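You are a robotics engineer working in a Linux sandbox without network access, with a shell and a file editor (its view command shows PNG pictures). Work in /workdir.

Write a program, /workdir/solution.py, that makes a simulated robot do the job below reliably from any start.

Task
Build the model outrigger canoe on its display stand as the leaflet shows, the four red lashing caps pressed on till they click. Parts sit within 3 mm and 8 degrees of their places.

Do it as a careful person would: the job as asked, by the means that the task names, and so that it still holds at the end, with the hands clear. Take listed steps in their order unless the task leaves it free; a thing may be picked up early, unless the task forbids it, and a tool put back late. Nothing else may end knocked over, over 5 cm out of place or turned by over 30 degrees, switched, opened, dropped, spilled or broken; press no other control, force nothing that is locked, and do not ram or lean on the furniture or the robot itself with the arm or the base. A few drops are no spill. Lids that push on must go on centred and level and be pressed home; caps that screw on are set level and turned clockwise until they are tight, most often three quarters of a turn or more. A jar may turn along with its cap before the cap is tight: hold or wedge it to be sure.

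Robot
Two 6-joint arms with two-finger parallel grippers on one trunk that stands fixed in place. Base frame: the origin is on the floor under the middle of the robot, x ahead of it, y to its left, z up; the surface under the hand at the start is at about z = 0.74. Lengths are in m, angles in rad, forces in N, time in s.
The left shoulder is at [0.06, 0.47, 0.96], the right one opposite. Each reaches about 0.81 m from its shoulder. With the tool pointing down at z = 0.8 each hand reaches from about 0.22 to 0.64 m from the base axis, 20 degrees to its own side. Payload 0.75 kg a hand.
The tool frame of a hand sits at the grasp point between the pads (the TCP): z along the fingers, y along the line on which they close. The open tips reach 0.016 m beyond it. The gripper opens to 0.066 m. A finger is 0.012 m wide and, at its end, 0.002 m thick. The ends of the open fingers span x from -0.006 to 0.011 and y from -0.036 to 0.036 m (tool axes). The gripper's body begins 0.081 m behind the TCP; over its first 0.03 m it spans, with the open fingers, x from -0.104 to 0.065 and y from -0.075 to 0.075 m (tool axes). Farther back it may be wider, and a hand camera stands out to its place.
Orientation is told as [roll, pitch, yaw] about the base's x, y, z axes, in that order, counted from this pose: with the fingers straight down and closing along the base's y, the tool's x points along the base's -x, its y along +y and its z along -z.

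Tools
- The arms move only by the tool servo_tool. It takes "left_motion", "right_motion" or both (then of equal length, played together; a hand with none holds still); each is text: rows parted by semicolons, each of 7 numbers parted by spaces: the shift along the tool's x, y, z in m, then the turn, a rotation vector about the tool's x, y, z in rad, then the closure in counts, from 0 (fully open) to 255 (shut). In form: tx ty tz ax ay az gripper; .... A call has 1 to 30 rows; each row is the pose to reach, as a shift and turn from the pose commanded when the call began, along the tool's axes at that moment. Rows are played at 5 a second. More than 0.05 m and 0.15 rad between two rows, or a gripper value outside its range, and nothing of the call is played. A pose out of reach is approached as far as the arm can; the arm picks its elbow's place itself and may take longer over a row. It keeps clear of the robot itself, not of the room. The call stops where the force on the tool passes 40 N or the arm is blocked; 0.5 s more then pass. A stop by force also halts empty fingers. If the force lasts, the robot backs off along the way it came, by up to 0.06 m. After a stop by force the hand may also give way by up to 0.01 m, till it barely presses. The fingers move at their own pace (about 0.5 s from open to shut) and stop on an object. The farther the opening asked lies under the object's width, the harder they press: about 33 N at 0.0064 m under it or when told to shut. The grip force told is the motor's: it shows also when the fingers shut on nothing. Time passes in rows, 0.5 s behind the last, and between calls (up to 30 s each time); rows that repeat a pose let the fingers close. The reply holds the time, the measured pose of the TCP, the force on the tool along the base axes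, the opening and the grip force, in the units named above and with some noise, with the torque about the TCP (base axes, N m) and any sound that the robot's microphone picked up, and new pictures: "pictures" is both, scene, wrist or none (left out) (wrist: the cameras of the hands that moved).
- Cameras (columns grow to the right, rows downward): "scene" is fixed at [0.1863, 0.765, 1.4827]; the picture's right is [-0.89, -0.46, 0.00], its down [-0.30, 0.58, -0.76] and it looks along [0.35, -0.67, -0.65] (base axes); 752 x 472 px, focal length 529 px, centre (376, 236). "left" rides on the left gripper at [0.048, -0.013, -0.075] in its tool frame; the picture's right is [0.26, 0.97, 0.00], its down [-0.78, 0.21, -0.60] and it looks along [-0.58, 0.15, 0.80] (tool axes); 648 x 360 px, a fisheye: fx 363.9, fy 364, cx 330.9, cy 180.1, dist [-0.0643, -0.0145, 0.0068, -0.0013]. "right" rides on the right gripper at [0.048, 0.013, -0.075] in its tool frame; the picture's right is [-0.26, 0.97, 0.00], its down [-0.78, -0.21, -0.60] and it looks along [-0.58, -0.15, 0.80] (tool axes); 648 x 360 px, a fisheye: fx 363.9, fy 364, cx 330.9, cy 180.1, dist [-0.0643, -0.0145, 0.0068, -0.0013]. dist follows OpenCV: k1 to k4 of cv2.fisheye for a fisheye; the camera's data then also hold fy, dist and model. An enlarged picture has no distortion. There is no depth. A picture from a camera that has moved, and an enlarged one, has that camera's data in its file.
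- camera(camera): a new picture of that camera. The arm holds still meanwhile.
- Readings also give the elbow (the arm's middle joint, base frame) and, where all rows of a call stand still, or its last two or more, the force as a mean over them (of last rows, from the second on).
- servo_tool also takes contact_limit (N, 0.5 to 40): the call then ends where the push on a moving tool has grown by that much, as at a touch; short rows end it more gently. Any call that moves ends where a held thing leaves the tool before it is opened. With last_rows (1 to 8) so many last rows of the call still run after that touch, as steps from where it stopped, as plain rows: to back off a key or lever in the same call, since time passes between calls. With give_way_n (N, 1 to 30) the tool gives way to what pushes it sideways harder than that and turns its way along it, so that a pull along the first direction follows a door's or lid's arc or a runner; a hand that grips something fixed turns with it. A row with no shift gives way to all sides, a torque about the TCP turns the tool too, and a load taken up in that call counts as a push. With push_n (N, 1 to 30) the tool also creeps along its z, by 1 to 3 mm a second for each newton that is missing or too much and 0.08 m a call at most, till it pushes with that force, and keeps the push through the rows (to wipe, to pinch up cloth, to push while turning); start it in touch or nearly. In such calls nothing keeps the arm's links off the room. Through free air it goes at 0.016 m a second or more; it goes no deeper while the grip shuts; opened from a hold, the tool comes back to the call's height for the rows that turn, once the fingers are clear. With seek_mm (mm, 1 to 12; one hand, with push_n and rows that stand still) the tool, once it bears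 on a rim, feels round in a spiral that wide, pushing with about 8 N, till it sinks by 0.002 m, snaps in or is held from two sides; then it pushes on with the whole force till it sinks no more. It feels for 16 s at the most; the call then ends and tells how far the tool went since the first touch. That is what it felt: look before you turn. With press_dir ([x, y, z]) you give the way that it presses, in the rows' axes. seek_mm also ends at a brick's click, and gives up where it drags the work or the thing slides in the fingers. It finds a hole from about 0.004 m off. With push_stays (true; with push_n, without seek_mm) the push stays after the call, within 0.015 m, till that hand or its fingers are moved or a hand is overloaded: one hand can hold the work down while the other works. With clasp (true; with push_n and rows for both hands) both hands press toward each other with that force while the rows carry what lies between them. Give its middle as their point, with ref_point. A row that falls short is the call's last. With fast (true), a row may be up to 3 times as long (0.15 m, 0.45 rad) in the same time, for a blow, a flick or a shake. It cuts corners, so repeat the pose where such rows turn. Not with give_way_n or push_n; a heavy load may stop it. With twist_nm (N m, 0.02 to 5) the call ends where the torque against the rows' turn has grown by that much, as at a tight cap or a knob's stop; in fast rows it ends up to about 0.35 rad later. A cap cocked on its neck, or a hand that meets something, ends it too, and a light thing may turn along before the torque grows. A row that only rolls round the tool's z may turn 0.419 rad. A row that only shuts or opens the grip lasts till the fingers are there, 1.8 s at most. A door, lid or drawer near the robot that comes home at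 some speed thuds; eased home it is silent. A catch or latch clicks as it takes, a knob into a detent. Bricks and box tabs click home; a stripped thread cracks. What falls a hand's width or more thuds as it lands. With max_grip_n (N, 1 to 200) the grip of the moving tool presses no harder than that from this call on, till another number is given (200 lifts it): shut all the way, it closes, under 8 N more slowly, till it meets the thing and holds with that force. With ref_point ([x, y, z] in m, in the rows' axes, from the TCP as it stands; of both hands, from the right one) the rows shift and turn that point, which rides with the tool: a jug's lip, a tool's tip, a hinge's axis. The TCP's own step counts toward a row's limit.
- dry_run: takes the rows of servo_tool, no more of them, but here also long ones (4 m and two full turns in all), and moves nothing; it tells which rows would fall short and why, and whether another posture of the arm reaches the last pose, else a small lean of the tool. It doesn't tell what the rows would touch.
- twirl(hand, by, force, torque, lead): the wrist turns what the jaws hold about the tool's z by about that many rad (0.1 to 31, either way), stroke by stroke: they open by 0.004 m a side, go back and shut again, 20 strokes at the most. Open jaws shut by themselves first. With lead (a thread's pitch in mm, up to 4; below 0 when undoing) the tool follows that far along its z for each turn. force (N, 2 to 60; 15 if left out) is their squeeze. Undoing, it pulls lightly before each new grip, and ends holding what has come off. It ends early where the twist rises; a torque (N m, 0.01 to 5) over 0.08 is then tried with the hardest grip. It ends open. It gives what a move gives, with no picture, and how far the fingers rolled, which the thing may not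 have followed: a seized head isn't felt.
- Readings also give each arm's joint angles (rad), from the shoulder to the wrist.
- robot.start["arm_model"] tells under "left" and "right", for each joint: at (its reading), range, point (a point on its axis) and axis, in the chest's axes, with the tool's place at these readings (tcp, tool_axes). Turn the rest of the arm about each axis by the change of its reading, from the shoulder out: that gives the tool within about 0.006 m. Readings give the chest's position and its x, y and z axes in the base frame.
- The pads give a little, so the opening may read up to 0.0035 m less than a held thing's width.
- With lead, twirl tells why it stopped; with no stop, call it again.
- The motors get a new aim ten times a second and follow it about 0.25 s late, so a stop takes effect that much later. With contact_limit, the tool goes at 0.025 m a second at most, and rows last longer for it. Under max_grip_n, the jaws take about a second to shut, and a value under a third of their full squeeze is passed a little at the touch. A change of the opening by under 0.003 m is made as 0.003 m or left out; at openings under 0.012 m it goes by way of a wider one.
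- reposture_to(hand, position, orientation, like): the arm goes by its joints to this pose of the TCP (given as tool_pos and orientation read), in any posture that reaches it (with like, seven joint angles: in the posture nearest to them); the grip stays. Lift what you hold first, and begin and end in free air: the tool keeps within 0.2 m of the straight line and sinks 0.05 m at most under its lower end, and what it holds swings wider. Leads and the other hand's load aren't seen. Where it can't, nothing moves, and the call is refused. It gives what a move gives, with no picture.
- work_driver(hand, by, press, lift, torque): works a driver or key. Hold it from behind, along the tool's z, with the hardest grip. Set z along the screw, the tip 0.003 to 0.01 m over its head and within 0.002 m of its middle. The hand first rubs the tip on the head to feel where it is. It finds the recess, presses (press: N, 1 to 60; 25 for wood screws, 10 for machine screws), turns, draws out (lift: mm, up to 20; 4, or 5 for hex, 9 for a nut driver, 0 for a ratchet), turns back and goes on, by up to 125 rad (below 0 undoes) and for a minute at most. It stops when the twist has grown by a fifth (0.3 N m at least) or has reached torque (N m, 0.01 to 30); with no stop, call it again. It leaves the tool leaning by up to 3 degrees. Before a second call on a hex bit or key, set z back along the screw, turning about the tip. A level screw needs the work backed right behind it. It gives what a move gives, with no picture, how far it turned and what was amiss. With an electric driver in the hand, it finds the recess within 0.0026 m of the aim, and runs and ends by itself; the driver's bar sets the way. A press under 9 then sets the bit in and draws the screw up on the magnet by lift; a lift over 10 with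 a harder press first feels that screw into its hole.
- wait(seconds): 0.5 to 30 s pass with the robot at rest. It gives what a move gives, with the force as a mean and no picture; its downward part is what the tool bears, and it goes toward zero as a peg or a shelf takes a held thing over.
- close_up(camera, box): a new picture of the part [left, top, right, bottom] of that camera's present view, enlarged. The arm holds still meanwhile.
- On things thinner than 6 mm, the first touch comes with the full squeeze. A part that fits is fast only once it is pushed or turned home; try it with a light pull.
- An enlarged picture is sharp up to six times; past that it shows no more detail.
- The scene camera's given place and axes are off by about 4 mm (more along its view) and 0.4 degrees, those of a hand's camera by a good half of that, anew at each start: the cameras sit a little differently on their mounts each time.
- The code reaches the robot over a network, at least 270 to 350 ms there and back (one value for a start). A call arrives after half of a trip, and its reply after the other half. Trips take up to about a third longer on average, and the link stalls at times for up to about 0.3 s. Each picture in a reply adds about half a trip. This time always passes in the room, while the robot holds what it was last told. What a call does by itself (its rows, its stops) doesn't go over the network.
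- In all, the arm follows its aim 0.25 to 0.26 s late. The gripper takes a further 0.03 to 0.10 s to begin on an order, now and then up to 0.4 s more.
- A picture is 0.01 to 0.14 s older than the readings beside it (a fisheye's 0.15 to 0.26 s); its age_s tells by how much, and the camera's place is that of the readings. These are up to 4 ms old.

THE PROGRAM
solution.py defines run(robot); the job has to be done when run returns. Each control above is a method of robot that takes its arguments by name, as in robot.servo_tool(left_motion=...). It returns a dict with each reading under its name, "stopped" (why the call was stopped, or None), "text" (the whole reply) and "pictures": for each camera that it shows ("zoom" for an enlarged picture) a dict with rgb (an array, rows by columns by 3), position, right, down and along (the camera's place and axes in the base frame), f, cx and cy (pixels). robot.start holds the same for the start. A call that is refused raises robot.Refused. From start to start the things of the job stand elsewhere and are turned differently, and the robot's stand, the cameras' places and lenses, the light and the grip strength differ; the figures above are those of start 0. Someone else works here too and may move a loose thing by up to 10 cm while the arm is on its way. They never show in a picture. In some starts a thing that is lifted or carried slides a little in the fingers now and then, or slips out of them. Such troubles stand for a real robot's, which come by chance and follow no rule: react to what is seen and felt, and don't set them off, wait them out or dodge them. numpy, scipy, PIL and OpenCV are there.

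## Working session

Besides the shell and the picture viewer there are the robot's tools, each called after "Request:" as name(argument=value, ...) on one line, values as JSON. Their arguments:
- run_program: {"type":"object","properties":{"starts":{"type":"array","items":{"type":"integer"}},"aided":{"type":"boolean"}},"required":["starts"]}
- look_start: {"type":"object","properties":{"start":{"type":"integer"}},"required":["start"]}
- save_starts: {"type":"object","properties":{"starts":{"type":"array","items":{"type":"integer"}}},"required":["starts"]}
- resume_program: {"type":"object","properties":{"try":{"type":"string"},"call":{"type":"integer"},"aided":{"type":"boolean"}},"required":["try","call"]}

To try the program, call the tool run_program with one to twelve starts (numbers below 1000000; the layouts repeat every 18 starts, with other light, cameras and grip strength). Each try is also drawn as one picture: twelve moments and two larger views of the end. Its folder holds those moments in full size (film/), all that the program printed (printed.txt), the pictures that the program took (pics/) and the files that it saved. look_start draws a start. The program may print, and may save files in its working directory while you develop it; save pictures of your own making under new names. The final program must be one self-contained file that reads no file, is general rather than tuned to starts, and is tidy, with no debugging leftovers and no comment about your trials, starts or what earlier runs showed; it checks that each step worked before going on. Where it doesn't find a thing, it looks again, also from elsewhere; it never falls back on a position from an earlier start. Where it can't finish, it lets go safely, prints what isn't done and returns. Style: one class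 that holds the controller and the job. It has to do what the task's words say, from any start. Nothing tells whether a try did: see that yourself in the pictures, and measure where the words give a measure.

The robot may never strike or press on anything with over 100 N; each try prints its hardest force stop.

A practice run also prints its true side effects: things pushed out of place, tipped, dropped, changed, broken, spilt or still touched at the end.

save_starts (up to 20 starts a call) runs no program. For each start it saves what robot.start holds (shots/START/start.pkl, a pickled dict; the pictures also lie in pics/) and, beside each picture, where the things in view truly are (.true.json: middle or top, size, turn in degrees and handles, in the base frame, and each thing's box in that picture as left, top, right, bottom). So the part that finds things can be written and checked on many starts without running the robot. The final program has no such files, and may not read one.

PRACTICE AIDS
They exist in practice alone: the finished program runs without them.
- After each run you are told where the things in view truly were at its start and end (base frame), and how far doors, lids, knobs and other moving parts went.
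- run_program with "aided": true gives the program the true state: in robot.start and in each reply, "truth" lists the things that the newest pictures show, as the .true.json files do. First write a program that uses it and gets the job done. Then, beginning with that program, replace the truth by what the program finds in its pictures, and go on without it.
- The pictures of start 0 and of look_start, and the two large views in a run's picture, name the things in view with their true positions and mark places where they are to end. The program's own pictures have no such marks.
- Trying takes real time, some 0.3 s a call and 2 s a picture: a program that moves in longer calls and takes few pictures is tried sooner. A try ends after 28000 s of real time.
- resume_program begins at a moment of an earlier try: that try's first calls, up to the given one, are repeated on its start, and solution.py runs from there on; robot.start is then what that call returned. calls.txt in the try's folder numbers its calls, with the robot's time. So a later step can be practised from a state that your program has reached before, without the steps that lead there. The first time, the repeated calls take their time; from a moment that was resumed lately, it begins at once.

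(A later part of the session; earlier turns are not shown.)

```bash
cd /workdir; cat src/job.py src/fit.py
```

```text
from fit import *


class Job(Fit):
    # -------------------------------------------------------------- bringing the stand within reach

    @staticmethod
    def stand_gaps(poses, points, with_hull):
        """For each pose of the stand, the gap between the points and its board, and the hull's place on it if asked."""
        points = points[np.unique((points[:, :2] / 0.006).round(), axis=0, return_index=True)[1], :2]
        local = (points - poses[:, None, :2, 3]) @ poses[:, :2, :2]
        gaps = (np.abs(local) - TOPS["stand"][:2]).max(2)
        if with_hull:
            gaps = np.minimum(gaps, (np.abs(local - [0, 0.0556]) - [0.205, 0.022]).max(2))
        return gaps.min(1, initial=1)

    def work_cost(self, poses, points):
        """How badly the stand would suit the work: it should lie across, near the front, between the arms and with room around it."""
        x, y = poses[:, :2, 3].T
        return (np.maximum(x - self.front, 4 * (self.front - x)) / 0.06 + (y / 0.09) ** 2 + np.arcsin(np.abs(poses[:, 0, 0]).clip(0, 1)) / 0.3
                + np.clip(1 - self.stand_gaps(poses, points, True) / 0.035, 0, 1.3))

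    def best_drag(self, hands, without=()):
        """The best way for one of the hands to drag the stand, were these things gone."""
        stand = self.the("stand")
        W, grasps, solid = self.pose(stand), KINDS["stand"].grasps, self.cloud([stand, *without])
        riders = np.concatenate([solid, *[apply(self.pose(thing), thing.form.skin) for thing in self.things if thing.parent is stand]])
        across = (np.pi - heading(W)) % np.pi - np.pi / 2
        moves = itertools.product(np.linspace(0, self.front - W[0, 3], 13), (0, 0.02, -0.02, 0.05, -0.05, 0.08, -0.08, 0.12, -0.12, -0.16),
                                  across * np.array([1, 0.7, 0.35, 0]))
        paths = np.array([[frame(rotation(Z * turn * share) @ W[:3, :3], W[:3, 3] + np.array([x, y, 0]) * share) for share in np.linspace(0, 1, 9)]
                          for x, y, turn in moves])
        points = solid[norm(solid[:, :2] - W[:2, 3] + [0.1, 0], axis=1) < 0.45]
        gaps = np.array([self.stand_gaps(paths[:, i], points, self.the("hull").parent is stand) for i in range(9)]).T
        costs = self.work_cost(paths[:, -1], points) + np.maximum(0, 0.5 - gaps[:, 2:].min(1) / 0.04)
        starts = {hand: self.stances("stand", W, hand, riders, 0.01)[0] for hand in hands}
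        for i in np.argsort(costs):
            if (gaps[i] >= np.minimum(gaps[i, 0] - MM + 0.002 * np.arange(9), 0.007)).all():
                tools = paths[i, 2::3, None] @ np.array([grasp.T for grasp in grasps])
                options = [(cost, hand, j) for hand in hands for j, cost in enumerate(starts[hand] + self.awkwardness(hand, tools, WIDEST, 0.01).max(0))]
                for cost, hand, j in sorted(options)[:3]:
                    if np.isfinite(cost + sum(self.tightness(hand, T, grasps[j].width, solid) for T in tools[:, j])):
                        return Record(cost=costs[i], path=paths[i], hand=hand, grasp=grasps[j], effort=cost)
        return Record(cost=np.inf, path=W[None], effort=0)

    def drag(self, path, hand, grasp):
        stand = self.the("stand")
        self.make_room(hand, path[::4] @ grasp.T)
        self.pick(stand, hand, grasp)
        self.play(hand, [self.solve(hand, shifted(W, Z * (self.pose(stand)[2, 3] - W[2, 3])) @ inverse(stand.T)) for W in path[1:]], 0.06, learn=False)
        pivot = frame(p=apply(self.tool(hand), PAD))
        self.release(hand, None)
        self.lay(stand, 3, 0.08, pivot)
        riders = [thing for thing in self.things if thing.parent is stand]
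        for thing in riders:
            self.loosen(thing, 0.5, 0.005)
        self.peer(hand, apply(self.pose(stand), np.array([[0.06, 0, 0.04], [-0.06, 0, 0.04]])), (0.26, 0.36), across=[0.5 * X, 0.5 * Y])
        if not self.look(self.arms[hand].camera, [stand, *riders[:2]])[0] > FAIR:
            self.lose(stand, "the stand is not where it was dragged")

    def clear_way(self, without=()):
        """Parks the small parts that keep the stand from a good place."""
        for _ in range(4):
            loose = [thing for thing in self.loose() if thing.kind not in ("hull", "float") and self.pose(thing)[2, 3] < TABLE + 0.015
                     and self.ground(self.pose(thing)[:3, 3]) == TABLE]
            best, hands = self.best_drag(HANDS, [*without, *loose]), self.free_hands()
            self.note("clear %.2f %.2f" % (self.best_drag(hands, without).cost, best.cost))
            if not best.cost + 0.7 < self.best_drag(hands, without).cost:
                return
            clouds = [apply(self.pose(thing), thing.form.skin) for thing in loose]
            gaps = [min(self.stand_gaps(best.path, points, False).min(), self.stand_gaps(best.path[-1:], points, True)[0] - 0.012) for points in clouds]
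            blocks = [thing for i in np.argsort(gaps) for thing in [loose[i]] if gaps[i] < 0.008 and np.isfinite(self.access(thing)[0])]
            if not blocks:
                return
            self.park(blocks[0], np.concatenate([apply(W, self.the("stand").form.skin[::4] * [1.55, 1.2, 1]) for W in best.path]))

    def bring_stand(self, good_enough=lambda: False):
        """Drags the stand toward the robot, as far as there is room or till it is good enough."""
        stand = self.the("stand")
        for _ in range(4):
            if good_enough():
                return
            now, best = self.work_cost(self.pose(stand)[None], self.cloud([stand]))[0], self.best_drag(self.free_hands())
            self.note("drag %.2f -> %.2f" % (now, best.cost))
            if best.cost > now - 0.45:
                return
            self.drag(best.path, best.hand, best.grasp)

    def hold_up(self, step):
        """Takes the float or the hull out of the stand's way, with the hand that is not needed for dragging."""
        stand, thing, finish = self.the("stand"), step.thing, {}
        for hand in HANDS:
            best = self.best_drag([OTHER[hand]], [thing])
            here, stand.T = stand.T, best.path[-1]
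            finish[hand] = np.minimum(self.finishing(step, thing)[hand], 3 + self.leverage(step)) + 2 * min(best.cost, 20) + 0.3 * best.effort
            stand.T = here
        self.retire(self.fetch(thing, finish, 0))

    def make_way(self, step):
        """Brings the cradles for the float or the hull within easy reach."""
        def cost():
            return min(costs.min() for costs in self.finishing(step, step.thing).values())

        if step.kind == "float":
            self.bring_stand(lambda: cost() < 1.5)
            if cost() > 2.2 and step.thing.parent is None:
                self.hold_up(step)
                self.bring_stand(lambda: cost() < 1)
        else:
            if step.thing.parent is None:
                self.clear_way([step.thing])
                self.hold_up(step)
            self.bring_stand()

    # -------------------------------------------------------------- the job

    def choose(self, step):
        """Takes the loose part of the step's kind that is easiest to get at."""
        loose = [thing for thing in self.things if thing.kind == step.kind and thing.step is None]
        if not any(thing.found for thing in loose):
            self.find_again(loose[0])
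        step.thing = min((thing for thing in loose if thing.found), key=lambda thing: self.access(thing)[0])
        step.thing.step = step

    def install(self, step):
        if step.thing is None:
            self.choose(step)
        thing = step.thing
        for hand in set(HANDS) - set(self.free_hands(thing)):
            self.set_aside(hand)
        if step.kind in ("float", "hull") and thing.parent is not self.the("stand"):
            self.make_way(step)
        if step.kind == "tiki" and thing.parent is None:
            self.face(thing, 3)
        if thing.parent is self.the("stand"):
            self.reconsider(step)
        if thing.parent is not self.the("stand") or not self.in_place(step):
            hand = self.fetch(thing, self.finishing(step, thing))
            self.present(step, hand)
            self.insert(step, hand)
            self.let_go(step, hand)
        if step.kind == "tiki":
            self.face(thing, 6)
        if not self.in_place(step):
            raise Setback("the %s does not sit right" % step.kind)
        step.done = True

    def recover(self):
        """After a setback: finds out what the hands still hold, and looks for what has been lost."""
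        for hand, arm in self.arms.items():
            thing = arm.load
            if thing and self.opening(hand) < max(arm.held_at - 0.012, min(0.6 * MM, arm.held_at / 2)):
                arm.load = None
                self.forget(thing, fallen=True)
                self.slide(hand, shifted(self.tool(hand), Z * 0.03))
            elif thing is self.the("stand"):
                self.release(hand, None)
                self.forget(thing)
        for thing in self.things:
            if not thing.found and (thing.step or thing.kind == "stand"):
                self.find_again(thing)

    def persist(self, action, *arguments, tries=7):
        """Does something, recovering from its setbacks."""
        for attempt in range(tries):
            try:
                if attempt:
                    self.recover()
                return action(*arguments)
            except Setback as setback:
                self.note("SETBACK", setback)
                last = setback
        raise last

    def review(self):
        """Looks the canoe over from several sides, and reopens the steps whose parts are not as they should be."""
        stand, steps, rays = self.the("stand"), self.steps[1:], []
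        doubted = list(steps)
        for hand in 3 * HANDS:
            if not doubted:
                break
            self.retire(OTHER[hand])
            points = np.array([self.middle(step.thing) for step in doubted])
            size = norm(points - points.mean(0), axis=1).max()
            if self.peer(hand, points, (0.18 + 0.6 * size, 0.28 + 0.6 * size), across=rays):
                camera = self.arms[hand].camera
                rays.append(0.7 * unit(points.mean(0) - self.pose(camera)[:3, 3]))
                self.loosen(stand, [1, 1, 0.1], [0.001, 0.001, 0.004])
                self.look(camera, [stand, self.the("hull"), self.the("float")])
                for step in [step for step in doubted if unit(apply(inverse(self.pose(camera)), self.middle(step.thing))) @ unit([0, -0.15, 1]) > 0.8]:
                    self.loosen(step.thing, 0.4, 0.4 * MM / step.thing.form.radius)
                    score = self.look(camera, [step.thing, step.hosts[0].thing])[0]
                    self.note("review", step.kind, round(score, 2), self.rel(step))
                    if score > FAIR and self.in_place(step):
                        doubted = [other for other in doubted if other is not step]
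        for step in doubted:
            step.done = False

    def build(self):
        self.persist(self.survey)
        self.steps[0].thing, self.steps[0].done = self.the("stand"), True
        self.snap("step0")
        self.carry_on()

    def carry_on(self):
        stand = self.the("stand")
        for _ in range(3):
            for i, step in enumerate(self.steps):
                if not step.done:
                    self.note("-----", i, step.kind)
                    self.persist(self.install, step)
                    if step.kind == "hull" and self.work_cost(self.pose(stand)[None], self.cloud([stand]))[0] > 0.5:
                        self.persist(self.clear_way)
                        self.persist(self.bring_stand)
                    caps = [other for other in self.steps if other.kind == "cap" and other.done]
                    if step.kind == "cap" and len(caps) % 2 == 0 and self.clicks < len(caps):
                        self.persist(self.press, caps[-2:], len(caps), tries=4)
                    self.snap("step%d" % i)
            self.persist(self.review)
            if all(step.done for step in self.steps):
                return

    def finish(self):
        """Puts down what the hands still hold, takes them clear and tells what is left to do."""
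        for hand, arm in self.arms.items():
            for action in (self.set_aside, self.set_aside, self.retire, self.retire):
                if arm.load or action == self.retire:
                    try:
                        action(hand)
                    except Setback as setback:
                        print(setback)
        undone = [step.kind for step in self.steps if not step.done] + ["cap not heard to click"] * max(0, 4 - self.clicks)
        print("Not done: " + ", ".join(undone) if undone else "The canoe is built.")
from seek import *

SUBSETS = [list(joints) for count in range(6) for joints in itertools.combinations((0, 2, 3, 4, 5), count)]
# While the shoulder goes down, the elbow is aimed a little the same way, so that their friction does not add up to a force stop.
ELBOW_ALONG = np.eye(6)[2] * 0.5e-3
TIP = PAD + Z * 0.005


class Fit(Seek):
    # -------------------------------------------------------------- fitting a part

    def rel(self, step):
        d = untwist(inverse(self.goal(step)) @ self.pose(step.thing))
        return np.r_[d[:3] * 1e3, np.degrees(d[3:])].round(1)

    def misses(self, step):
        """How far each of a part's joints is from being home."""
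        return apply(inverse(self.goal(step)) @ self.pose(step.thing), step.points) - step.points

    def height(self, step):
        return self.misses(step)[:, 2].max()

    def above(self, step, height):
        """The tool's pose that has the held part this high over its place."""
        return self.goal(step) @ frame(p=Z * height) @ inverse(step.thing.T)

    def watch(self, step, hand, across=()):
        """Brings the other hand's camera to see the joints from another side; gives the way it then looks."""
        other, T = OTHER[hand], self.above(step, 0)
        points = np.concatenate([apply(shifted(self.goal(step), Z * (step.depth + z)), step.points) for z in (0.003, 0.01)])
        busy = np.concatenate([self.arm_cloud(hand, self.solve(hand, shifted(T, Z * z)), 0.03, self.load(hand)) for z in (0, 0.05)])
        own = unit(points.mean(0) - (T @ self.arms[hand].camera.T)[:3, 3])
        self.peer(other, points, (0.2, 0.36), busy=busy, across=[own, *across], without=[step.thing])
        return unit(points.mean(0) - self.pose(self.arms[other].camera)[:3, 3])

    def inspect(self, step, hand):
        """Fits a part and those that hold it to both hands' pictures; gives the scores, a row for each picture."""
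        things = [step.thing, *{id(host): host.thing for host in step.hosts}.values()]
        points = np.concatenate([apply(self.pose(step.thing), step.points), apply(shifted(self.goal(step), Z * step.depth), step.points)])
        scores = np.array([self.look(self.arms[side].camera, things, points, 0.035) for side in (hand, OTHER[hand])])
< truncated lines 274-280 >
...self.regain(step.thing, [arm.camera for arm in self.arms.values()]):
            scores = self.inspect(step, hand)
        return scores

    def stir(self, step, shift, turn):
        """Allows for the stand and the parts that hold this one having been nudged."""
        self.loosen(self.the("stand"), [0.7 * shift, 0.7 * shift, 0], [0, 0, 0.7 * turn])
        for host in step.hosts:
            self.loosen(host.thing, np.array([0.7, 0.7, 0.3]) * shift, np.array([0.3, 0.3, 0.7]) * turn)

    def hover_turn(self, step, hand):
        """Chooses which way round a symmetric part goes in."""
        thing, points, width = step.thing, self.cloud(), self.arms[hand].grasp.width
        turns = KINDS[thing.kind].turns
        tools = self.goal(step) @ turns @ inverse(thing.T)
        costs = self.awkwardness(hand, tools, width, step.depth + 0.02) + [min(9, self.tightness(hand, T, width, points)) for T in tools]
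        if costs.min() >= 9 and self.clearance(hand, self.solve(hand, tools[costs.argmin()]), points, width + 4 * MM) < 0 or np.isinf(costs.min()):
            self.set_aside(hand)
            raise Setback("the %s can't go in as it is held" % thing.kind)
        self.rename(thing, inverse(turns[costs.argmin()]))

    def present(self, step, hand):
        """Brings the held part over its place, with both cameras on it."""
        rays = []
        for _ in range(4):
            self.hover_turn(step, hand)
            self.carry(hand, shifted(self.goal(step), Z * (step.depth + 0.02)))
            rays.append(0.6 * self.watch(step, hand, rays))
            self.loosen_grip(hand)
            self.stir(step, 0.4, 0.002)
            scores = self.make_sure(step, hand)
            if (scores[:, 1:] < POOR).all():
                self.stir(step, 5, 0.03)
                scores = self.make_sure(step, hand)
            if (scores[:, 1:] < POOR).all():
                self.lose(self.the("stand"), "the stand is not where it was")
            if scores[1, 0] > FAIR and not (scores < POOR).any() and angle(self.tool(hand), self.above(step, 0)) < 0.15:
                return
        if not (scores[:, 0] > FAIR).any():
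            self.set_aside(hand)
            raise Setback("the %s can't be made out in the hand" % step.kind)

    def to_go(self, hand, T, point):
        """The twist (at a point of the tool, base axes) that takes the tool to T, and its change per joint."""
        W = self.tool(hand)
        miss = np.r_[apply(T, point) - apply(W, point), untwist(T @ inverse(W))[3:]]
        return miss, adjoint(shifted(W, -apply(W, point))) @ jacobian(hand, self.joints(hand))

    def trim(self, hand, T, point, tilt, spin):
        """Turns as few joints as will do, till a dip by the shoulder alone would take a point of the tool to where it is at T."""
        weights = 1 / np.array([0.5 * MM, 0.5 * MM, 1, tilt, tilt, spin])
        for _ in range(7):
            miss, J = self.to_go(hand, T, point)
            dip = J[:, 1] / J[2, 1]
            miss, J = (miss - dip * miss[2]) * weights, (J - np.outer(dip, J[2])) * weights[:, None]
            ways = np.zeros((len(SUBSETS), 6))
            for way, joints in zip(ways[1:], SUBSETS[1:]):
                way[joints] = np.linalg.lstsq(J[:, joints], miss, rcond=None)[0]
            costs = ((miss - ways @ J.T) ** 2).sum(1) + 0.35 * (ways != 0) @ ((J * JITTER) ** 2).sum(0) + ((ways / 0.06) ** 2).sum(1)
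            if norm(miss) < 1.1 or costs.argmin() == 0:
                break
            self.inch(hand, ways[costs.argmin()])
            if self.to_go(hand, T, point)[0][2] > -1.7 * MM:
                self.slide(hand, shifted(T, Z * 0.0055), 0.05)
        self.note("  trimmed", _, miss.round(1), round(self.to_go(hand, T, point)[0][2] * -1e3, 1))

    def dip(self, hand, T, point):
        arm, q, (miss, J) = self.arms[hand], self.joints(hand), self.to_go(hand, T, point)
        way = np.eye(6)[1] * miss[2] / J[2, 1]
        self.send(hand, [tool_at(hand, q + way - self.lag(arm, q, np.sign(way) + ELBOW_ALONG))])

    def wiggle(self, step, hand, height, radius):
        T, centre = self.above(step, height), apply(self.pose(step.thing), step.points.mean(0))
        sway = 8 * radius * (len(step.points) > 1)
        path = [frame(rotation(Z * sway * math.sin(2.3 * a)), centre + radius * np.array([math.cos(a), math.sin(a), 0])) @ shifted(T, -centre)
                for a in np.arange(9) * np.pi / 4]
        self.play(hand, [self.solve(hand, W) for W in (*path, T)], 0.05, learn=False)

    def lower(self, step, hand, radii):
        """Lowers the held part into its joints, circling with these radii where it sticks; tells whether it got home."""
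        aim = step.depth - 3.5 * MM
        self.dip(hand, self.above(step, aim), apply(step.thing.T, step.points.mean(0)))
        while True:
            height = self.height(step)
            self.note("  down", round(aim * 1e3, 1), self.rel(step), self.reading[hand + "_contact_force"])
            if height < 1.1 * MM:
                return True
            if height - aim > 2.8 * MM:
                for radius in radii if height > step.depth - 3 * MM else (1, 1.8, 2.6):
                    self.wiggle(step, hand, height - 3 * MM, radius * MM)
                    self.note("  wiggle", radius, self.rel(step), self.reading[hand + "_contact_force"])
                    if self.height(step) < max(height - 1.7 * MM, 1.1 * MM):
                        break
                else:
                    return self.height(step) < 2 * MM
                aim = self.height(step)
            if aim < -2.9 * MM:
                return height < 2 * MM
            aim = max(aim - 4 * MM, -3 * MM)
            self.slide(hand, self.above(step, aim), 0.03, learn=False)

    def insert(self, step, hand):
        """Fits the held part, lifting it and aiming anew as long as it doesn't go in."""
        lever = norm(self.arms[hand].grasp.point - step.points.mean(0))
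        spin = 0.5 * MM / max(norm(step.points[0] - step.points[-1]) / 2, 0.02)
        for attempt in range(4):
            for height in (0.009, 0.0045):
                self.slide(hand, self.above(step, step.depth + height), 0.05)
            if (self.make_sure(step, hand)[:, 0] < POOR).any():
                break
            self.trim(hand, self.above(step, step.depth - 0.5 * MM), apply(step.thing.T, step.points.mean(0)), 0.015, spin)
            home = self.lower(step, hand, () if lever > 0.035 and attempt < 2 else (1, 1.8, 2.6)[:attempt + 1])
            self.loosen_grip(hand)
            self.stir(step, 0.4, 0.002)
            scores = self.make_sure(step, hand)
            if self.height(step) > 1.6 * MM and (home or self.height(step) < step.depth - 3 * MM):
                home = self.lower(step, hand, ())
            if home or self.height(step) < 1.6 * MM:
                return
            self.slide(hand, shifted(self.tool(hand), Z * (step.depth + 0.014 - self.height(step))), 0.05, learn=False)
            self.loosen_grip(hand)
            self.stir(step, 0.6, 0.003)
            self.make_sure(step, hand)
        self.slide(hand, shifted(self.tool(hand), Z * 0.02))
        raise Setback("the %s did not go in" % step.kind)

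    def in_place(self, step):
        goal, W = self.goal(step), self.pose(step.thing)
        turns = KINDS[step.kind].turns
        turned = min(angle(goal @ turn, W) for turn in turns) if len(turns) <= 2 else math.acos(min(1, goal[:3, 2] @ W[:3, 2]))
        return norm(self.misses(step), axis=1).max() < 2.4 * MM and turned < 0.11

    def let_go(self, step, hand):
        """Leaves the part in its place, and checks that it stays there."""
        self.release(hand, self.the("stand"))
        self.check(step, hand)

    def check(self, step, hand):
        self.stir(step, 0.4, 0.002)
        if not (self.make_sure(step, hand)[:, 0] > FAIR).any():
            self.lose(step.thing, "the %s has left its place" % step.kind, fallen=True)

    def reconsider(self, step):
        """Takes a close look with both hands at a part that has been left in its place."""
        points, rays = np.array([self.middle(step.thing), *apply(self.pose(step.thing), step.points)]), []
        for hand in sorted(HANDS, key=lambda hand: norm(SHOULDER[hand] - points[0])):
            self.peer(hand, points, (0.18, 0.34), across=rays, without=[step.thing])
            rays.append(unit(points[0] - self.pose(self.arms[hand].camera)[:3, 3]))
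        self.loosen(step.thing, 1.5, 0.03)
        self.check(step, hand)

    def face(self, thing, views):
        """Finds which way the tiki looks, from up to so many sides."""
        yaws, scores, rays = np.radians(np.arange(0, 360, 3)), 0, []
        marks = Record(**{**vars(thing.form), "edges": thing.form.edges[~thing.form.edges[:, 3].any(1)]})
        for i in range(views):
            middle = self.middle(thing)
            hand = HANDS[int(middle[1] < 0) ^ (i % 2 and abs(middle[1]) < 0.2)]
            self.retire(OTHER[hand])
            if not self.peer(hand, middle + np.outer([-0.01, 0.015], Z), (0.13, 0.26), across=[0.8 * Z], unlike=rays, without=[thing]):
                continue
            camera = self.arms[hand].camera
            rays.append(unit((middle - self.pose(camera)[:3, 3]) * [1, 1, 0]))
            view = self.photograph(camera, apply(self.pose(thing), thing.form.corners))
            self.match(view, [thing])
            T, covers = inverse(self.pose(camera)) @ self.pose(thing), [cover[1:] for cover in self.covers(view) if cover[0] is not thing]
            lines = [outline(view, marks, T @ placed(yaw=yaw), covers, 400) for yaw in yaws]
            gain = view.f * MM / T[2, 3]
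            scores = scores + np.array([(closeness(view, line.pixels, line.normals, 1.5 + 0.4 * gain) - 0.35).sum() * 4 / gain for line in lines])
            self.note("  face", hand, rays[-1], round(scores.max()), scores.argmax() * 3, round(np.roll(scores, -scores.argmax())[8:-8].max()))
            if scores.max() > 20 + max(0, np.roll(scores, -scores.argmax())[8:-8].max()):
                self.rename(thing, placed(yaw=yaws[scores.argmax()]))
                self.loosen(thing, 0.2, [0.003, 0.003, 0.04])
                self.match(view, [thing])
                return True
        return False

    def poke_poses(self, hand, point, points):
        """Poses in which the shut fingertips rest on a point from above, the best first, each with its cost."""
        turns = self.random.uniform([-np.pi, -0.8, -0.5], [np.pi, 0.8, 0.5], (400, 3)) * np.c_[np.ones(400), self.random.random((400, 2)) ** 2]
        tools = np.array([frame(rotation(Z * yaw) @ rotation([roll, lean, 0]) @ DOWN, point) for yaw, lean, roll in turns])
        tools = np.array([T @ frame(p=np.array([-3.5 + np.clip(T[2, 0] * 15, -3, 3), 0, -16]) * MM) for T in tools])
        costs = self.awkwardness(hand, tools, 0)
        for i in np.argsort(costs)[:np.isfinite(costs).sum()]:
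            if self.clearance(hand, self.solve(hand, shifted(tools[i], Z * 0.012)), points, 0) > 8 * MM:
                yield costs[i], tools[i]

    def pressing_poses(self, caps):
        """A pose for each hand on its cap, such that the two keep clear of each other."""
        tops = {hand: apply(self.pose(cap), Z * 0.016) for hand, cap in caps.items()}
        points, pairs = self.cloud(), []
        for cost, T in itertools.islice(self.poke_poses("left", tops["left"], points), 25):
            busy = np.concatenate([self.arm_cloud("left", self.solve("left", shifted(T, Z * z)), 0.03) for z in (-0.01, 0.03)])
            for more, W in itertools.islice(self.poke_poses("right", tops["right"], points), 25):
                if self.clearance("right", self.solve("right", W), busy, 0.02) > 0.025:
                    pairs.append((cost + more, {"left": T, "right": W}))
                    break
            if len(pairs) > 5:
                break
        if not pairs:
            raise Setback("no room to press the caps")
        return min(pairs, key=lambda pair: pair[0])[1]

    def lean_on(self, hand, q, force):
        """Pushes straight down near the posture q, by aiming each joint beyond it as its share of the force demands."""
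        arm, shoulder = self.arms[hand], np.eye(6)[1]
        q = np.where(shoulder, self.joints(hand), q)
        push = -force * self.frames(hand, q)[-1][2, :3]
        aim = q + jacobian(hand, q + arm.offset).T @ np.r_[push, np.cross(TIP, push)] / STIFFNESS - self.lag(arm, q, shoulder + ELBOW_ALONG)
        self.send(hand, [between(arm.aim, tool_at(hand, aim), share) for share in (0.5, 1, 1)])

    def press(self, steps, clicks):
        """Presses the two caps on the hull or on the float till so many clicks have been heard in all.

        While one hand presses, the other bears on its cap just enough to keep the boat from tipping.
        """
        steps = dict(zip(HANDS, sorted(steps, key=lambda step: -self.middle(step.thing)[1])))
        poses = self.pressing_poses({hand: step.thing for hand, step in steps.items()})
        self.make_room("left", [poses["left"], shifted(poses["left"], Z * 0.03)])
        for hand, step in steps.items():
            arm, T = self.arms[hand], inverse(self.pose(step.thing)) @ poses[hand]
            self.travel(hand, shifted(poses[hand], Z * 0.025), 0)
            for height in (0.01, 0.005):
                self.stir(step, 0.5, 0.002)
                self.note(self.look(arm.camera, [step.thing, step.hosts[0].thing, *self.fingers(arm)], self.middle(step.thing), 0.04))
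                poses[hand] = self.pose(step.thing) @ T
                self.slide(hand, shifted(poses[hand], Z * height), 0.05)
        for hand in HANDS:
            self.trim(hand, poses[hand], TIP, 0.04, 0.1)
        for hand in HANDS:
            self.dip(hand, poses[hand], TIP)
        touch = {hand: self.joints(hand) for hand in HANDS}

        def bear(hand, force):
            self.lean_on(hand, touch[hand], force)
            miss = self.to_go(hand, poses[hand], TIP)[0][:3]
            self.note("  press", hand, force, (miss * -1e3).round(1), self.reading[hand + "_contact_force"])
            if norm(miss) > 7 * MM:
                raise Setback("the %s hand slid off its cap" % hand)

        try:
            for hand in (*HANDS, HANDS[0]):
                heard = self.clicks
                for force in range(6, 40, 3):
                    if self.clicks >= min(heard + 1, clicks) or norm(self.reading[hand + "_contact_force"]) > 35:
                        break
                    if force % 9 == 6:
                        bear(OTHER[hand], 3 + 0.3 * force)
                    bear(hand, force)
                self.lean_on(hand, touch[hand], 7)
        finally:
            for force, hand in itertools.product((3, -3), HANDS):
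                self.lean_on(hand, touch[hand], force)
            for hand in HANDS:
                self.slide(hand, shifted(poses[hand], Z * 0.03))
        if self.clicks < clicks:
            raise Setback("a cap has not clicked")
```

```bash
cd /workdir; cat src/hands.py
```

```text
from core import *

REST = np.array([0.24, 0.42, 1.07])


class Hands(Core):
    def note(self, *words):
        pass

    # -------------------------------------------------------------- looking

    def look(self, camera, things, points=None, margin=0.012):
        """Photographs the points, or else the things, and fits the things to the picture."""
        if points is None:
            points = np.concatenate([apply(self.pose(thing), thing.form.corners) for thing in things])
        return self.match(self.photograph(camera, points, margin), things)

    def viewpoint(self, hand, points, distances, busy=(), across=(), unlike=(), without=()):
        """A pose from which the hand's camera sees the points, apart from the busy points and not along the ways across."""
        arm, centre, now = self.arms[hand], np.mean(points, 0), self.joints(hand)
        ahead, options = apply(arm.camera.T, unit(np.array([0, -0.25, 1]))) - arm.camera.T[:3, 3], []
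        for yaw, pitch, roll, distance in self.random.uniform([-2.4, -1.0, -0.6, distances[0]], [2.4, 0.9, 0.6, distances[1]], (500, 4)):
            R = rotation(Z * (yaw - 0.5 * SIDE[hand])) @ rotation(Y * pitch) @ rotation(X * roll) @ DOWN
            eye = centre - R @ ahead * distance
            options.append((frame(R, eye - R @ arm.camera.T[:3, 3]), eye))
        here = self.pose(arm.camera)
        if unit(apply(inverse(here), centre)) @ unit([0, -0.2, 1]) > 0.9 and distances[0] * 0.8 < norm(here[:3, 3] - centre) < distances[1] * 1.1:
            options.append((self.tool(hand), here[:3, 3]))
        rated = []
        for T, eye in options:
            q, ray = self.solve(hand, T), unit(centre - eye)
            if leeway(q) > 0.1 and q[2] > STRETCHED + 0.05 and T[0, 3] > 0.16 and ray[2] < -0.25:
                cost = norm(centre - eye) / distances[1] + 0.1 * norm(q - now) + sum(2 * (ray @ way) ** 2 for way in across) + sum(3 * max(0, ray @ way + 0.2) ** 2 for way in unlike)
                rated.append((cost + max(0, 0.3 - leeway(q)), T, q, eye))
        bodies = [(form, W) for thing, form, W, _ in self.bodies(arm.camera)
                  if not any(thing is t for t in without) and not (thing == "finger" and norm(W[:3, 3] - self.tool(hand)[:3, 3]) < 0.04)]
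        solid, best = self.obstacles(hand), (np.inf, None)
        for cost, T, q, eye in sorted(rated, key=lambda option: option[0]):
            if cost >= best[0]:
                break
            if self.clearance(hand, q, solid, self.opening(hand), self.load(hand)) > 0.025 and (
                    not len(busy) or self.clearance(hand, q, busy, WIDEST) > 0.028):
                shown = unhidden(points - eye, np.arange(len(points)), [(form, shifted(W, -eye), -1 * MM) for form, W in bodies])
                best = min(best, (cost + 3 * (1 - len(shown) / len(points)), T), key=lambda option: option[0])
        return best[1]

    def peer(self, hand, points, distances, opening=WIDEST, **demands):
        """Takes the hand to a viewpoint, if there is one."""
        T = self.viewpoint(hand, points, distances, **demands)
        if T is not None:
            self.travel(hand, T, None if self.arms[hand].load else opening)
        return T is not None

    def retire(self, hand):
        """Takes the hand out of the way, turned so that what it holds has room."""
        load, points = self.load(hand), self.cloud()
        poses = [frame(rotation(Z * yaw) @ DOWN, REST * [1, SIDE[hand], 1]) for yaw in (0, np.pi / 2, -np.pi / 2)]
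        T = max(poses, key=lambda T: min(0.025, self.clearance(hand, self.solve(hand, T), points, WIDEST, load))) if load else poses[0]
        if norm((self.tool(hand) - T)[:3, 3]) > 0.04:
            self.travel(hand, T, None if load else WIDEST)

    # -------------------------------------------------------------- choosing grasps

    def goal(self, step):
        """Where a step's part belongs, given where the parts that hold it are."""
        frames = [self.pose(host.thing) @ inverse(host.T) @ step.T for host in step.hosts]
        points = np.array([apply(W, point) for W, point in zip(frames, step.points)])
        R = frames[0][:3, :3]
        if len(points) == 2:
            R = swing(R @ unit(step.points[1] - step.points[0]), unit(points[1] - points[0])) @ R
        return frame(R, points.mean(0) - R @ step.points.mean(0))

    def awkwardness(self, hand, T, width, lift=0.04):
        """A cost for the hand to stand at each T, go up by lift and back off, minding only its joints and the table."""
        q = self.solve(hand, T)
        room = leeway(q)
        free = (room > 0.03) & (tip_height(T, spread_for(width)) > TABLE) & (headroom(T, BODY[hand].corners) > 7 * MM)
        near = T[free]
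        free[free] = np.minimum(*[leeway(self.solve(hand, shifted(near, way))) for way in (Z * lift, near[..., :3, 2] * -0.045)]) > 0
        lean = np.arccos(np.clip(-T[..., 2, 2], -1, 1))
        return np.where(free, 3 * np.maximum(0, 0.3 - room) + 4 * np.maximum(0, STRETCHED + 0.1 - q[..., 2]) + 0.5 * lean**2, np.inf)

    def tightness(self, hand, T, width, points):
        """A cost for how near the points the hand comes at T and on its way in."""
        gap = self.clearance(hand, self.solve(hand, T), points, spread_for(width), furniture=False)
        if gap < 2.5 * MM or self.clearance(hand, self.solve(hand, T @ frame(p=Z * -0.045)), points, spread_for(width), furniture=False) < 4 * MM:
            return np.inf
        return max(0, 1 - gap / (8 * MM))

    def stances(self, name, W, hand, points, lift=0.04, askew=0):
        """For each grasp of a part at W, the least cost, and the turn of the part that has it."""
        spec = KINDS[name]
        points = points[norm(points - apply(W, spec.form.centre), axis=1) < spec.form.radius + 0.33]
        tools, widths = skewed(W @ spec.tools, spec.widths, askew)
        tools = raised(tools, widths)
        rough = self.awkwardness(hand, tools, widths, lift) + np.where(widths > WIDEST - 6 * MM, np.inf, 0)
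        costs, turns = np.full(len(tools), np.inf), np.zeros(len(tools), int)
        for i, width in enumerate(widths[:, 0]):
            for j in np.argsort(rough[i]):
                if rough[i, j] >= costs[i] - 0.1:
                    break
                costs[i], turns[i] = min((costs[i], turns[i]), (rough[i, j] + self.tightness(hand, tools[i, j], width, points), j))
        return costs, turns

    def free_hands(self, thing=None):
        return [hand for hand, arm in self.arms.items() if arm.load is None or arm.load is thing]

    def access(self, thing, without=()):
        """The cost of taking up a part, and how far askew the fingers have to come for it."""
        points = self.cloud([thing, *without])
        for askew in (0,) if thing.kind not in ("seat", "boom", "prow") or thing.parent else (0, 0.35, -0.35, 0.7, -0.7, 0.95, -0.95):
            cost = min(self.stances(thing.kind, self.pose(thing), hand, points, askew=askew)[0].min() for hand in self.free_hands(thing)) + 3 * abs(askew)
            if np.isfinite(cost):
                return cost, askew
        return np.inf, 0

    @staticmethod
    def leverage(step):
        """For each grasp, a cost for being beside the part's weight and far from its joints."""
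        spec = KINDS[step.kind]
        return np.array([norm((g.point - spec.weight_at)[:2]) / 0.06 + norm(g.point - step.points.mean(0)) / 0.15 for g in spec.grasps])

    def free_spots(self, thing, points, keep_out=np.zeros((0, 3))):
        """Poses in which the part could be put down on the table, with a cost for each."""
        spec, (near, far, right, left) = KINDS[thing.kind], self.table
        low = cKDTree(np.concatenate([points[::3], keep_out[::3]])[:, :2])
        upright = spec.rests[0][2, 2] > 0.999
        poses = np.array([placed(x, y, TABLE / MM, yaw) @ rest for rest in spec.rests[:2] + spec.rests[:1]
                          for x, y, yaw in self.random.uniform([near / MM, right / MM, 0], [far / MM, left / MM, 7], (700, 3))])
        outline = thinned(spec.form.skin, 40) @ poses[:, :2, :3].transpose(0, 2, 1) + poses[:, None, :2, 3]
        room = np.minimum(low.query(outline, distance_upper_bound=0.06)[0].min(1), 0.06)
        inside = ((outline > [near + 0.025, right]) & (outline < [far, left])).all((1, 2))
        costs = (0.06 - room) / 0.04 + (poses[:, 2, 2] < 0.999) * 1.5 * upright
        return poses[inside & (room > 0.018)], costs[inside & (room > 0.018)]

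    def pair_gap(self, spec, hand, mine, theirs):
        """The gap between the two grippers when they hold one part, the grasps given by their flat indices."""
        key = (mine, theirs)[::SIDE[hand]]
        if key not in spec.gaps:
            (A, a), (B, b) = [(spec.tools.reshape(-1, 4, 4)[i], spread_for(spec.widths[i // len(spec.turns), 0])) for i in key]
            spec.gaps[key] = -1 if A[:3, 2] @ B[:3, 2] > 0.55 or norm(apply(A, PAD) - apply(B, PAD)) < 0.018 else min(
                gripper_gap("left", apply(inverse(A) @ B, gripper_points("right", b, 5)), a),
                gripper_gap("right", apply(inverse(B) @ A, gripper_points("left", a, 5)), b))
        return spec.gaps[key]

    def plan(self, thing, finish, changes=2):
        """The cheapest way to end up holding a part, given the cost of finishing with each hand and grasp.

        Gives the cost and the first hold: hand, grasp, turn of the part, and the change of grasp that follows, if any.
        """
        spec, points, held = KINDS[thing.kind], self.cloud([thing]), getattr(thing.parent, "hand", None)
        count, askew, hands = len(spec.grasps), 0 if held else self.access(thing)[1], self.free_hands(thing)
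        if held:
            start = {held: (np.where(np.arange(count) == self.nearest_grasp(thing)[0], 0, np.inf), np.zeros(count, int))}
        else:
            start = {hand: self.stances(thing.kind, self.pose(thing), hand, points, askew=askew) for hand in hands}
        values = {hand: finish[hand] if hand in hands else np.full(count, np.inf) for hand in HANDS}
        nexts, stops = {hand: [None] * count for hand in hands}, None
        for depth in range(changes + 1):
            cost, hand, i = min((cost, hand, i) for hand in start for i, cost in enumerate(start[hand][0] + values[hand]))
            if cost < 3 * (depth + 1) or depth == changes or all(np.isinf(costs).all() for costs in values.values()):
                return cost, Record(hand=hand, grasp=spec.grasps[i], turn=spec.turns[start[hand][1][i]], change=nexts[hand][i], askew=askew)
            stops = stops or self.stops(thing, points)
            better = {hand: values[hand].copy() for hand in HANDS}
            for hand, change in itertools.product(hands, (self.relay, self.handover)):
                for i, cost, how in change(spec, hand, stops, values, points):
                    if cost < better[hand][i]:
                        better[hand][i], nexts[hand][i] = cost, how
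            values = better

    def stops(self, thing, points):
        """Poses on the table and in the air in which a part could change its grasp, with each hand's cost of each grasp there."""
        spec = KINDS[thing.kind]
        spots, costs = self.free_spots(thing, points)
        some = np.argsort(costs + 4 * np.abs(spots[:, 1, 3]) + self.random.uniform(0, 1.5, len(costs)))[:40 if len(spec.turns) > 2 else 160]
        air = np.array([frame(R, centre - R @ spec.weight_at) for R, centre in zip(
            Rotation.random(250, self.random).as_matrix(), self.random.uniform([0.27, -0.07, 0.93], [0.4, 0.07, 1.04], (250, 3)))])
        solid = cKDTree(points)
        air = air[[len(spec.turns) <= 2 and solid.query(apply(W, thinned(spec.form.skin, 40)))[0].min() > 0.05
                   and apply(W, spec.form.corners)[:, 2].min() > TABLE + 0.05 for W in air]]
        table = {hand: self.awkwardness(hand, raised(spots[some, None, None] @ spec.tools, spec.widths), spec.widths) for hand in HANDS}
        aloft = {hand: 0.3 * self.awkwardness(hand, air[:, None, None] @ spec.tools, spec.widths, 0) for hand in HANDS}
        return Record(spots=spots[some], spot_costs=costs[some], table=table, air=air, aloft=aloft)

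    def relay(self, spec, hand, stops, values, points):
        """For each of the hand's grasps, the best place to put the part down and take it anew."""
        def checked(hand, costs, spot):
            """The least of the costs (by grasp and turn) at a spot that has room for the hand."""
            for flat in np.argsort(costs, axis=None)[:6]:
                i, j = divmod(flat, costs.shape[1])
                if np.isfinite(costs[i, j]):
                    width = spec.grasps[i].width
                    cost = costs[i, j] + self.tightness(hand, raised(stops.spots[spot] @ spec.tools[i, j], width), width, points[::2])
                    if np.isfinite(cost):
                        return cost, j
            return np.inf, 0

        onward = stops.spot_costs + [min(checked(other, stops.table[other][spot] + values[other][:, None], spot)[0] for other in HANDS)
                                     for spot in range(len(stops.spots))]
        totals = stops.table[hand] + onward[:, None, None] + 2
        for i in range(len(spec.grasps)):
            for spot in np.argsort(totals[:, i].min(1))[:4]:
                cost, j = checked(hand, np.where(np.arange(len(spec.grasps))[:, None] == i, totals[spot], np.inf), spot)
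                if np.isfinite(cost):
                    yield i, cost, Record(T=stops.spots[spot] @ spec.turns[j], taker=None)
                    break

    def handover(self, spec, hand, stops, values, points):
        """For each of the hand's grasps, the best pose and grasp in which the other hand takes the part over."""
        other, turns = OTHER[hand], len(spec.turns)
        if not len(stops.air):
            return
        takes = (stops.aloft[other] + values[other][:, None]).reshape(len(stops.air), -1)
        takers = [j for j in np.argsort(takes.min(0))[:70] if np.isfinite(takes[:, j].min())]
        for i in range(len(spec.grasps) if takers else 0):
            totals, best = stops.aloft[hand][:, i, :1] + takes[:, takers] + 2, (np.inf, None)
            for k in np.argsort(totals.min(0)):
                stop = totals[:, k].argmin()
                if totals[stop, k] >= best[0]:
                    break
                gap = self.pair_gap(spec, hand, i * turns, takers[k])
                cost = totals[stop, k] + 2 * max(0, 1 - gap / (16 * MM))
                if gap > 7 * MM and cost < best[0]:
                    best = cost, Record(T=stops.air[stop], taker=spec.grasps[takers[k] // turns], turn=spec.turns[takers[k] % turns])
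            yield i, *best

    def nearest_grasp(self, thing):
        """The indices of the grasp and turn that come closest to how a part is held."""
        spec = KINDS[thing.kind]
        off = thing.T @ spec.tools
        misses = norm(off[..., :3, :3] @ PAD + off[..., :3, 3] - PAD, axis=-1) / 0.02 + norm(off[..., :3, :3] - np.eye(3), axis=(-2, -1))
        return np.unravel_index(misses.argmin(), misses.shape)

    # -------------------------------------------------------------- taking and letting go

    def rename(self, thing, turn):
        """Gives a symmetric part the frame that is turned by turn."""
        A = adjoint(inverse(turn))
        thing.T = thing.T @ turn
        self.covariance[thing.at] = A @ self.covariance[thing.at]
        self.covariance[:, thing.at] = self.covariance[:, thing.at] @ A.T

    def settle(self, hand, T, point, within, tries=4, speed=0.05):
        """Goes to T and corrects till the point (in the tool's frame) is within these mm along the base axes."""
        for _ in range(tries):
            miss = apply(self.tool(hand), point) - apply(T, point)
            if norm(miss / (np.array(within) * MM)) < 1 and angle(self.tool(hand), T) < 0.012:
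                return
            self.slide(hand, T, speed)

    def make_room(self, hand, poses, load=None):
        """Sends the other hand to its rest if it is in the way of these poses."""
        other = OTHER[hand]
        points = self.arm_cloud(other, self.joints(other), self.opening(other), self.load(other))
        if any(self.clearance(hand, self.solve(hand, T), points, WIDEST, load, furniture=False) < 0.028 for T in poses):
            self.retire(other)

    def pick(self, thing, hand, grasp, askew=0):
        arm, opening = self.arms[hand], spread_for(skewed(grasp.T, grasp.width, askew)[1])

        def stance(back):
            return raised(*skewed(self.pose(thing) @ grasp.T, grasp.width, askew)) @ frame(p=-Z * back)

        giver = getattr(thing.parent, "hand", None)
        if not giver:
            self.make_room(hand, [stance(0), stance(0.045)])
        wide = self.clearance(hand, self.solve(hand, stance(0.045)), self.obstacles(hand), WIDEST) > 8 * MM
        self.travel(hand, stance(0.045), WIDEST if wide else opening)
        self.loosen(thing, [1.5, 1.5, 0.2], [0.003, 0.003, 0.02])
        self.sighted(arm.camera, thing)
        arm.closure, arm.grasp = int(np.interp(opening, *CLOSURES)), grasp
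        self.slide(hand, stance(0.02))
        self.sighted(arm.camera, thing, apply(self.pose(thing), grasp.point))
        self.slide(hand, stance(0))
        self.settle(hand, stance(0), PAD, [1.6, 1.6, 1.6], 3)
        self.grip(hand, 0)
        self.note("grip", thing.kind, hand, round(self.opening(hand) / MM, 1), round(grasp.width / MM, 1))
        if not -5 * MM < self.opening(hand) - grasp.width < 2.5 * MM or self.opening(hand) < 0.8 * MM:
            self.open_and_leave(hand)
            self.lose(thing, "the fingers did not close on the %s" % thing.kind)
        self.attach(thing, arm)
        arm.load, arm.held_at = thing, self.opening(hand)
        if giver:
            self.open_and_leave(giver)
        point, closing = apply(thing.T, grasp.point), thing.T[:3, :3] @ grasp.T[:3, 1]
        R = swing(closing, Y)
        thing.T = frame(R, point * [1, 0, 1] - R @ point) @ thing.T
        self.loosen(thing, np.add([0.7, 0.7, 0.5], 4 * abs(askew)), [0.015, 0.025, 0.015], self.tool(hand) @ frame(p=PAD))

    def forget(self, thing, fallen=False):
        self.attach(thing, None)
        thing.found, thing.fallen, thing.seen_at = False, thing.fallen or fallen, self.middle(thing)

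    def lose(self, thing, why, fallen=False):
        """Gives up a thing's pose, unless it is in a hand, and with it the step."""
        if not hasattr(thing.parent, "hand"):
            self.forget(thing, fallen)
        raise Setback(why)

    def sighted(self, camera, thing, point=None):
        """Makes sure of a thing's pose, or of its part around a point between the fingers."""
        things = [thing, *(self.fingers(camera.parent) if point is not None else [])]
        points = None if point is None else [point, *[apply(self.pose(finger), PAD) for finger in things[1:]]]
        scores = self.look(camera, things, points, 0.02 if point is None else min(0.045, 0.012 + thing.form.radius))
        self.note("  sighted", thing.kind, scores)
        if scores[0] < (FAIR if point is None else POOR) and not self.regain(thing, [camera]):
            self.lose(thing, "the %s is not where it was" % thing.kind)

    def regain(self, thing, cameras):
        """Finds a thing again that has shifted a little, in the fingers or where it stands."""
        hand, W, memory = getattr(thing.parent, "hand", None), self.pose(thing), self.remember()
        about = self.tool(hand) @ frame(p=PAD) if hand else frame(p=self.middle(thing))
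        shift, turn = np.array([[6, 0.5, 6], [0.02, 0.4, 0.02]] if hand else [[5, 5, 2], [0.04, 0.04, 0.15]])
        views = [self.expose(self.photograph(camera, apply(W, thing.form.corners), 0.03), self.things) for camera in cameras]
        steps = self.random.normal(size=(1500, 6)) * np.r_[shift * MM, turn]
        poses = np.array([about @ twist(step) for step in steps]) @ inverse(about) @ W
        T = best_poses(views, thing.form, poses, 0.3 * shift + 0.6, 0.15 * turn + 0.01, apply(inverse(W), about[:3, 3]), 8, about[:3, :3])[0][0]
        thing.T = inverse(self.pose(thing.parent)) @ T
        self.loosen(thing, 0.3 * shift + 0.5, 0.15 * turn + 0.01, about)
        scores = np.array([self.match(view, [thing])[0] for view in views])
        self.note("  REGAIN", thing.kind, scores, untwist(inverse(about) @ self.pose(thing) @ inverse(W) @ about) * 1e3)
        if not (scores > FAIR).any() or (scores < POOR).any():
            self.restore(memory)
            return False
        return True

    def open_and_leave(self, hand):
        arm = self.arms[hand]
        arm.load = None
        self.grip(hand, spread_for(arm.grasp.width))
        self.slide(hand, self.tool(hand) @ frame(p=-Z * 0.045), 0.1)

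    def release(self, hand, parent):
        thing = self.arms[hand].load
        self.attach(thing, parent)
        self.loosen(thing, [0.7, 0.7, 1.5], 0.02)
        self.open_and_leave(hand)

    def carry(self, hand, W):
        """Takes the held part to the pose W."""
        T = W @ inverse(self.arms[hand].load.T)
        self.make_room(hand, [T, shifted(T, Z * 0.04), shifted(T, Z * -0.03)], self.load(hand))
        self.travel(hand, T)

    def put_down(self, hand, W):
        thing = self.arms[hand].load
        self.carry(hand, shifted(W, Z * 0.025))
        self.loosen_grip(hand)
        self.sighted(self.arms[hand].camera, thing)
        for height in (0.006, -0.001):
            self.slide(hand, shifted(W, Z * height) @ inverse(thing.T), 0.04, learn=height > 0)
        self.release(hand, None)
        self.lay(thing, 2, 0.05)
        thing.fallen = True
        self.sighted(self.arms[hand].camera, thing)

    def loosen_grip(self, hand):
        """Allows for the held part's having crept in the fingers."""
        self.loosen(self.arms[hand].load, [1, 0.3, 1], [0.01, 0.035, 0.01], self.tool(hand) @ frame(p=PAD))

    def set_aside(self, hand, keep_out=np.zeros((0, 3))):
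        """Puts the held part down on a free spot of the table."""
        thing, points, width = self.arms[hand].load, self.cloud(), self.arms[hand].grasp.width
        spots, costs = self.free_spots(thing, points, keep_out)
        tools = raised(spots @ inverse(thing.T), width)
        costs = costs + self.awkwardness(hand, tools, width) + 3 * norm(spots[:, :2, 3] - [0.4, 0.25 * SIDE[hand]], axis=1)
        for i in np.argsort(costs)[:60]:
            if np.isfinite(costs[i] + self.tightness(hand, tools[i], width, points)):
                return self.put_down(hand, spots[i])
        raise Setback("no place to put the %s down" % thing.kind)

    def ground(self, points, without=None):
        """The height of the table, the stand's board or a rack under these points."""
        height = TABLE + 0 * points[..., 0]
        for thing in self.things:
            if thing.kind in TOPS and thing.found and thing is not without:
                over = (np.abs(apply(inverse(self.pose(thing)), points)[..., :2]) < TOPS[thing.kind][:2]).all(-1)
                height = np.where(over, TABLE + TOPS[thing.kind][2], height)
        return height

    def resting(self, thing):
        """The pose at rest on the ground that is nearest to a thing's own."""
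        spec, W = KINDS[thing.kind], self.pose(thing)
        rest = max((rest @ turn for rest in spec.rests for turn in spec.turns), key=lambda rest: rest[2, :3] @ W[2, :3])
        yaw = heading(frame(swing(W[:3, :3] @ rest[2, :3], Z) @ W[:3, :3] @ rest[:3, :3].T))
        weight = apply(W, spec.weight_at)
        return frame(rotation(Z * yaw), [*weight[:2], self.ground(weight, thing)]) @ rest

    def lay(self, thing, shift, turn, about=None):
        """Takes it that a thing has come to rest on the table, near its present pose."""
        self.put(thing, None, self.resting(thing))
        self.loosen(thing, [shift, shift, 0.2], [0.002, 0.002, turn], about)

    def fetch(self, thing, finish, most=3):
        """Gets hold of a part, changing the grasp up to so many times; gives the hand."""
        for changes in np.minimum((3, 2, 2, 1, 1, 0), most):
            if not hasattr(thing.parent, "hand"):
                self.uncover(thing)
            cost, hold = self.plan(thing, finish, changes)
            self.note("plan %.2f" % cost, hold.hand, hold.grasp.point * 1e3, hold.grasp.T[:3, 2], hold.change and ("handover" if hold.change.taker else "relay"))
            if np.isinf(cost):
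                break
            if hasattr(thing.parent, "hand"):
                self.rename(thing, KINDS[thing.kind].turns[self.nearest_grasp(thing)[1]])
            else:
                self.rename(thing, hold.turn)
                self.pick(thing, hold.hand, hold.grasp, hold.askew)
                self.slide(hold.hand, shifted(self.tool(hold.hand), Z * 0.035))
            if not hold.change:
                return hold.hand
            if hold.change.taker:
                self.carry(hold.hand, hold.change.T)
                self.rename(thing, hold.change.turn)
                self.loosen_grip(hold.hand)
                self.pick(thing, OTHER[hold.hand], hold.change.taker)
                self.slide(hold.hand, self.tool(hold.hand) @ frame(p=-Z * 0.03), 0.1)
                self.retire(hold.hand)
            else:
                self.put_down(hold.hand, hold.change.T)
        raise Setback("no way to take the %s to its place" % thing.kind)

    def uncover(self, thing):
        """Puts aside the loose parts that keep the hands from a thing."""
        while np.isinf(self.access(thing)[0]):
            loose = sorted((other for other in self.loose() if other is not thing and not other.blocked),
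                           key=lambda other: norm(self.middle(other) - self.middle(thing)) - other.form.radius)[:5]
            for count in (1, 2, 3):
                cost, group = min([(self.access(thing, group)[0] + sum(other.form.radius for other in group) / 0.06, group)
                                   for group in itertools.combinations(loose, count)], key=lambda option: option[0], default=(np.inf, ()))
                if np.isfinite(cost):
                    break
            else:
                raise Setback("no way to take the %s" % thing.kind)
            thing.blocked, middle = True, self.middle(thing)
            try:
                self.park(min(group, key=lambda other: self.access(other)[0]), middle + circle(0, 0, 0, 70) * MM)
            finally:
                thing.blocked = False

    def loose(self):
        return [thing for thing in self.things if thing.found and thing.parent is None and KINDS[thing.kind].grasps and thing.kind != "stand"]

    def park(self, thing, keep_out):
        """Moves a part to a free spot of the table."""
        self.note("park", thing.kind)
        spec = KINDS[thing.kind]
        spots, costs = self.free_spots(thing, self.cloud([thing]), keep_out)
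        tools = raised(spots[np.argsort(costs)[:80], None, None] @ spec.tools, spec.widths)
        finish = {hand: np.sort(self.awkwardness(hand, tools, spec.widths).min(2), 0)[:3].sum(0) / 3 for hand in HANDS}
        self.set_aside(self.fetch(thing, finish), keep_out)

    def finishing(self, step, thing):
        points = self.cloud([thing])
        return {hand: 1.5 * self.stances(step.kind, self.goal(step), hand, points, step.depth + 0.02)[0] + self.leverage(step) for hand in HANDS}
```

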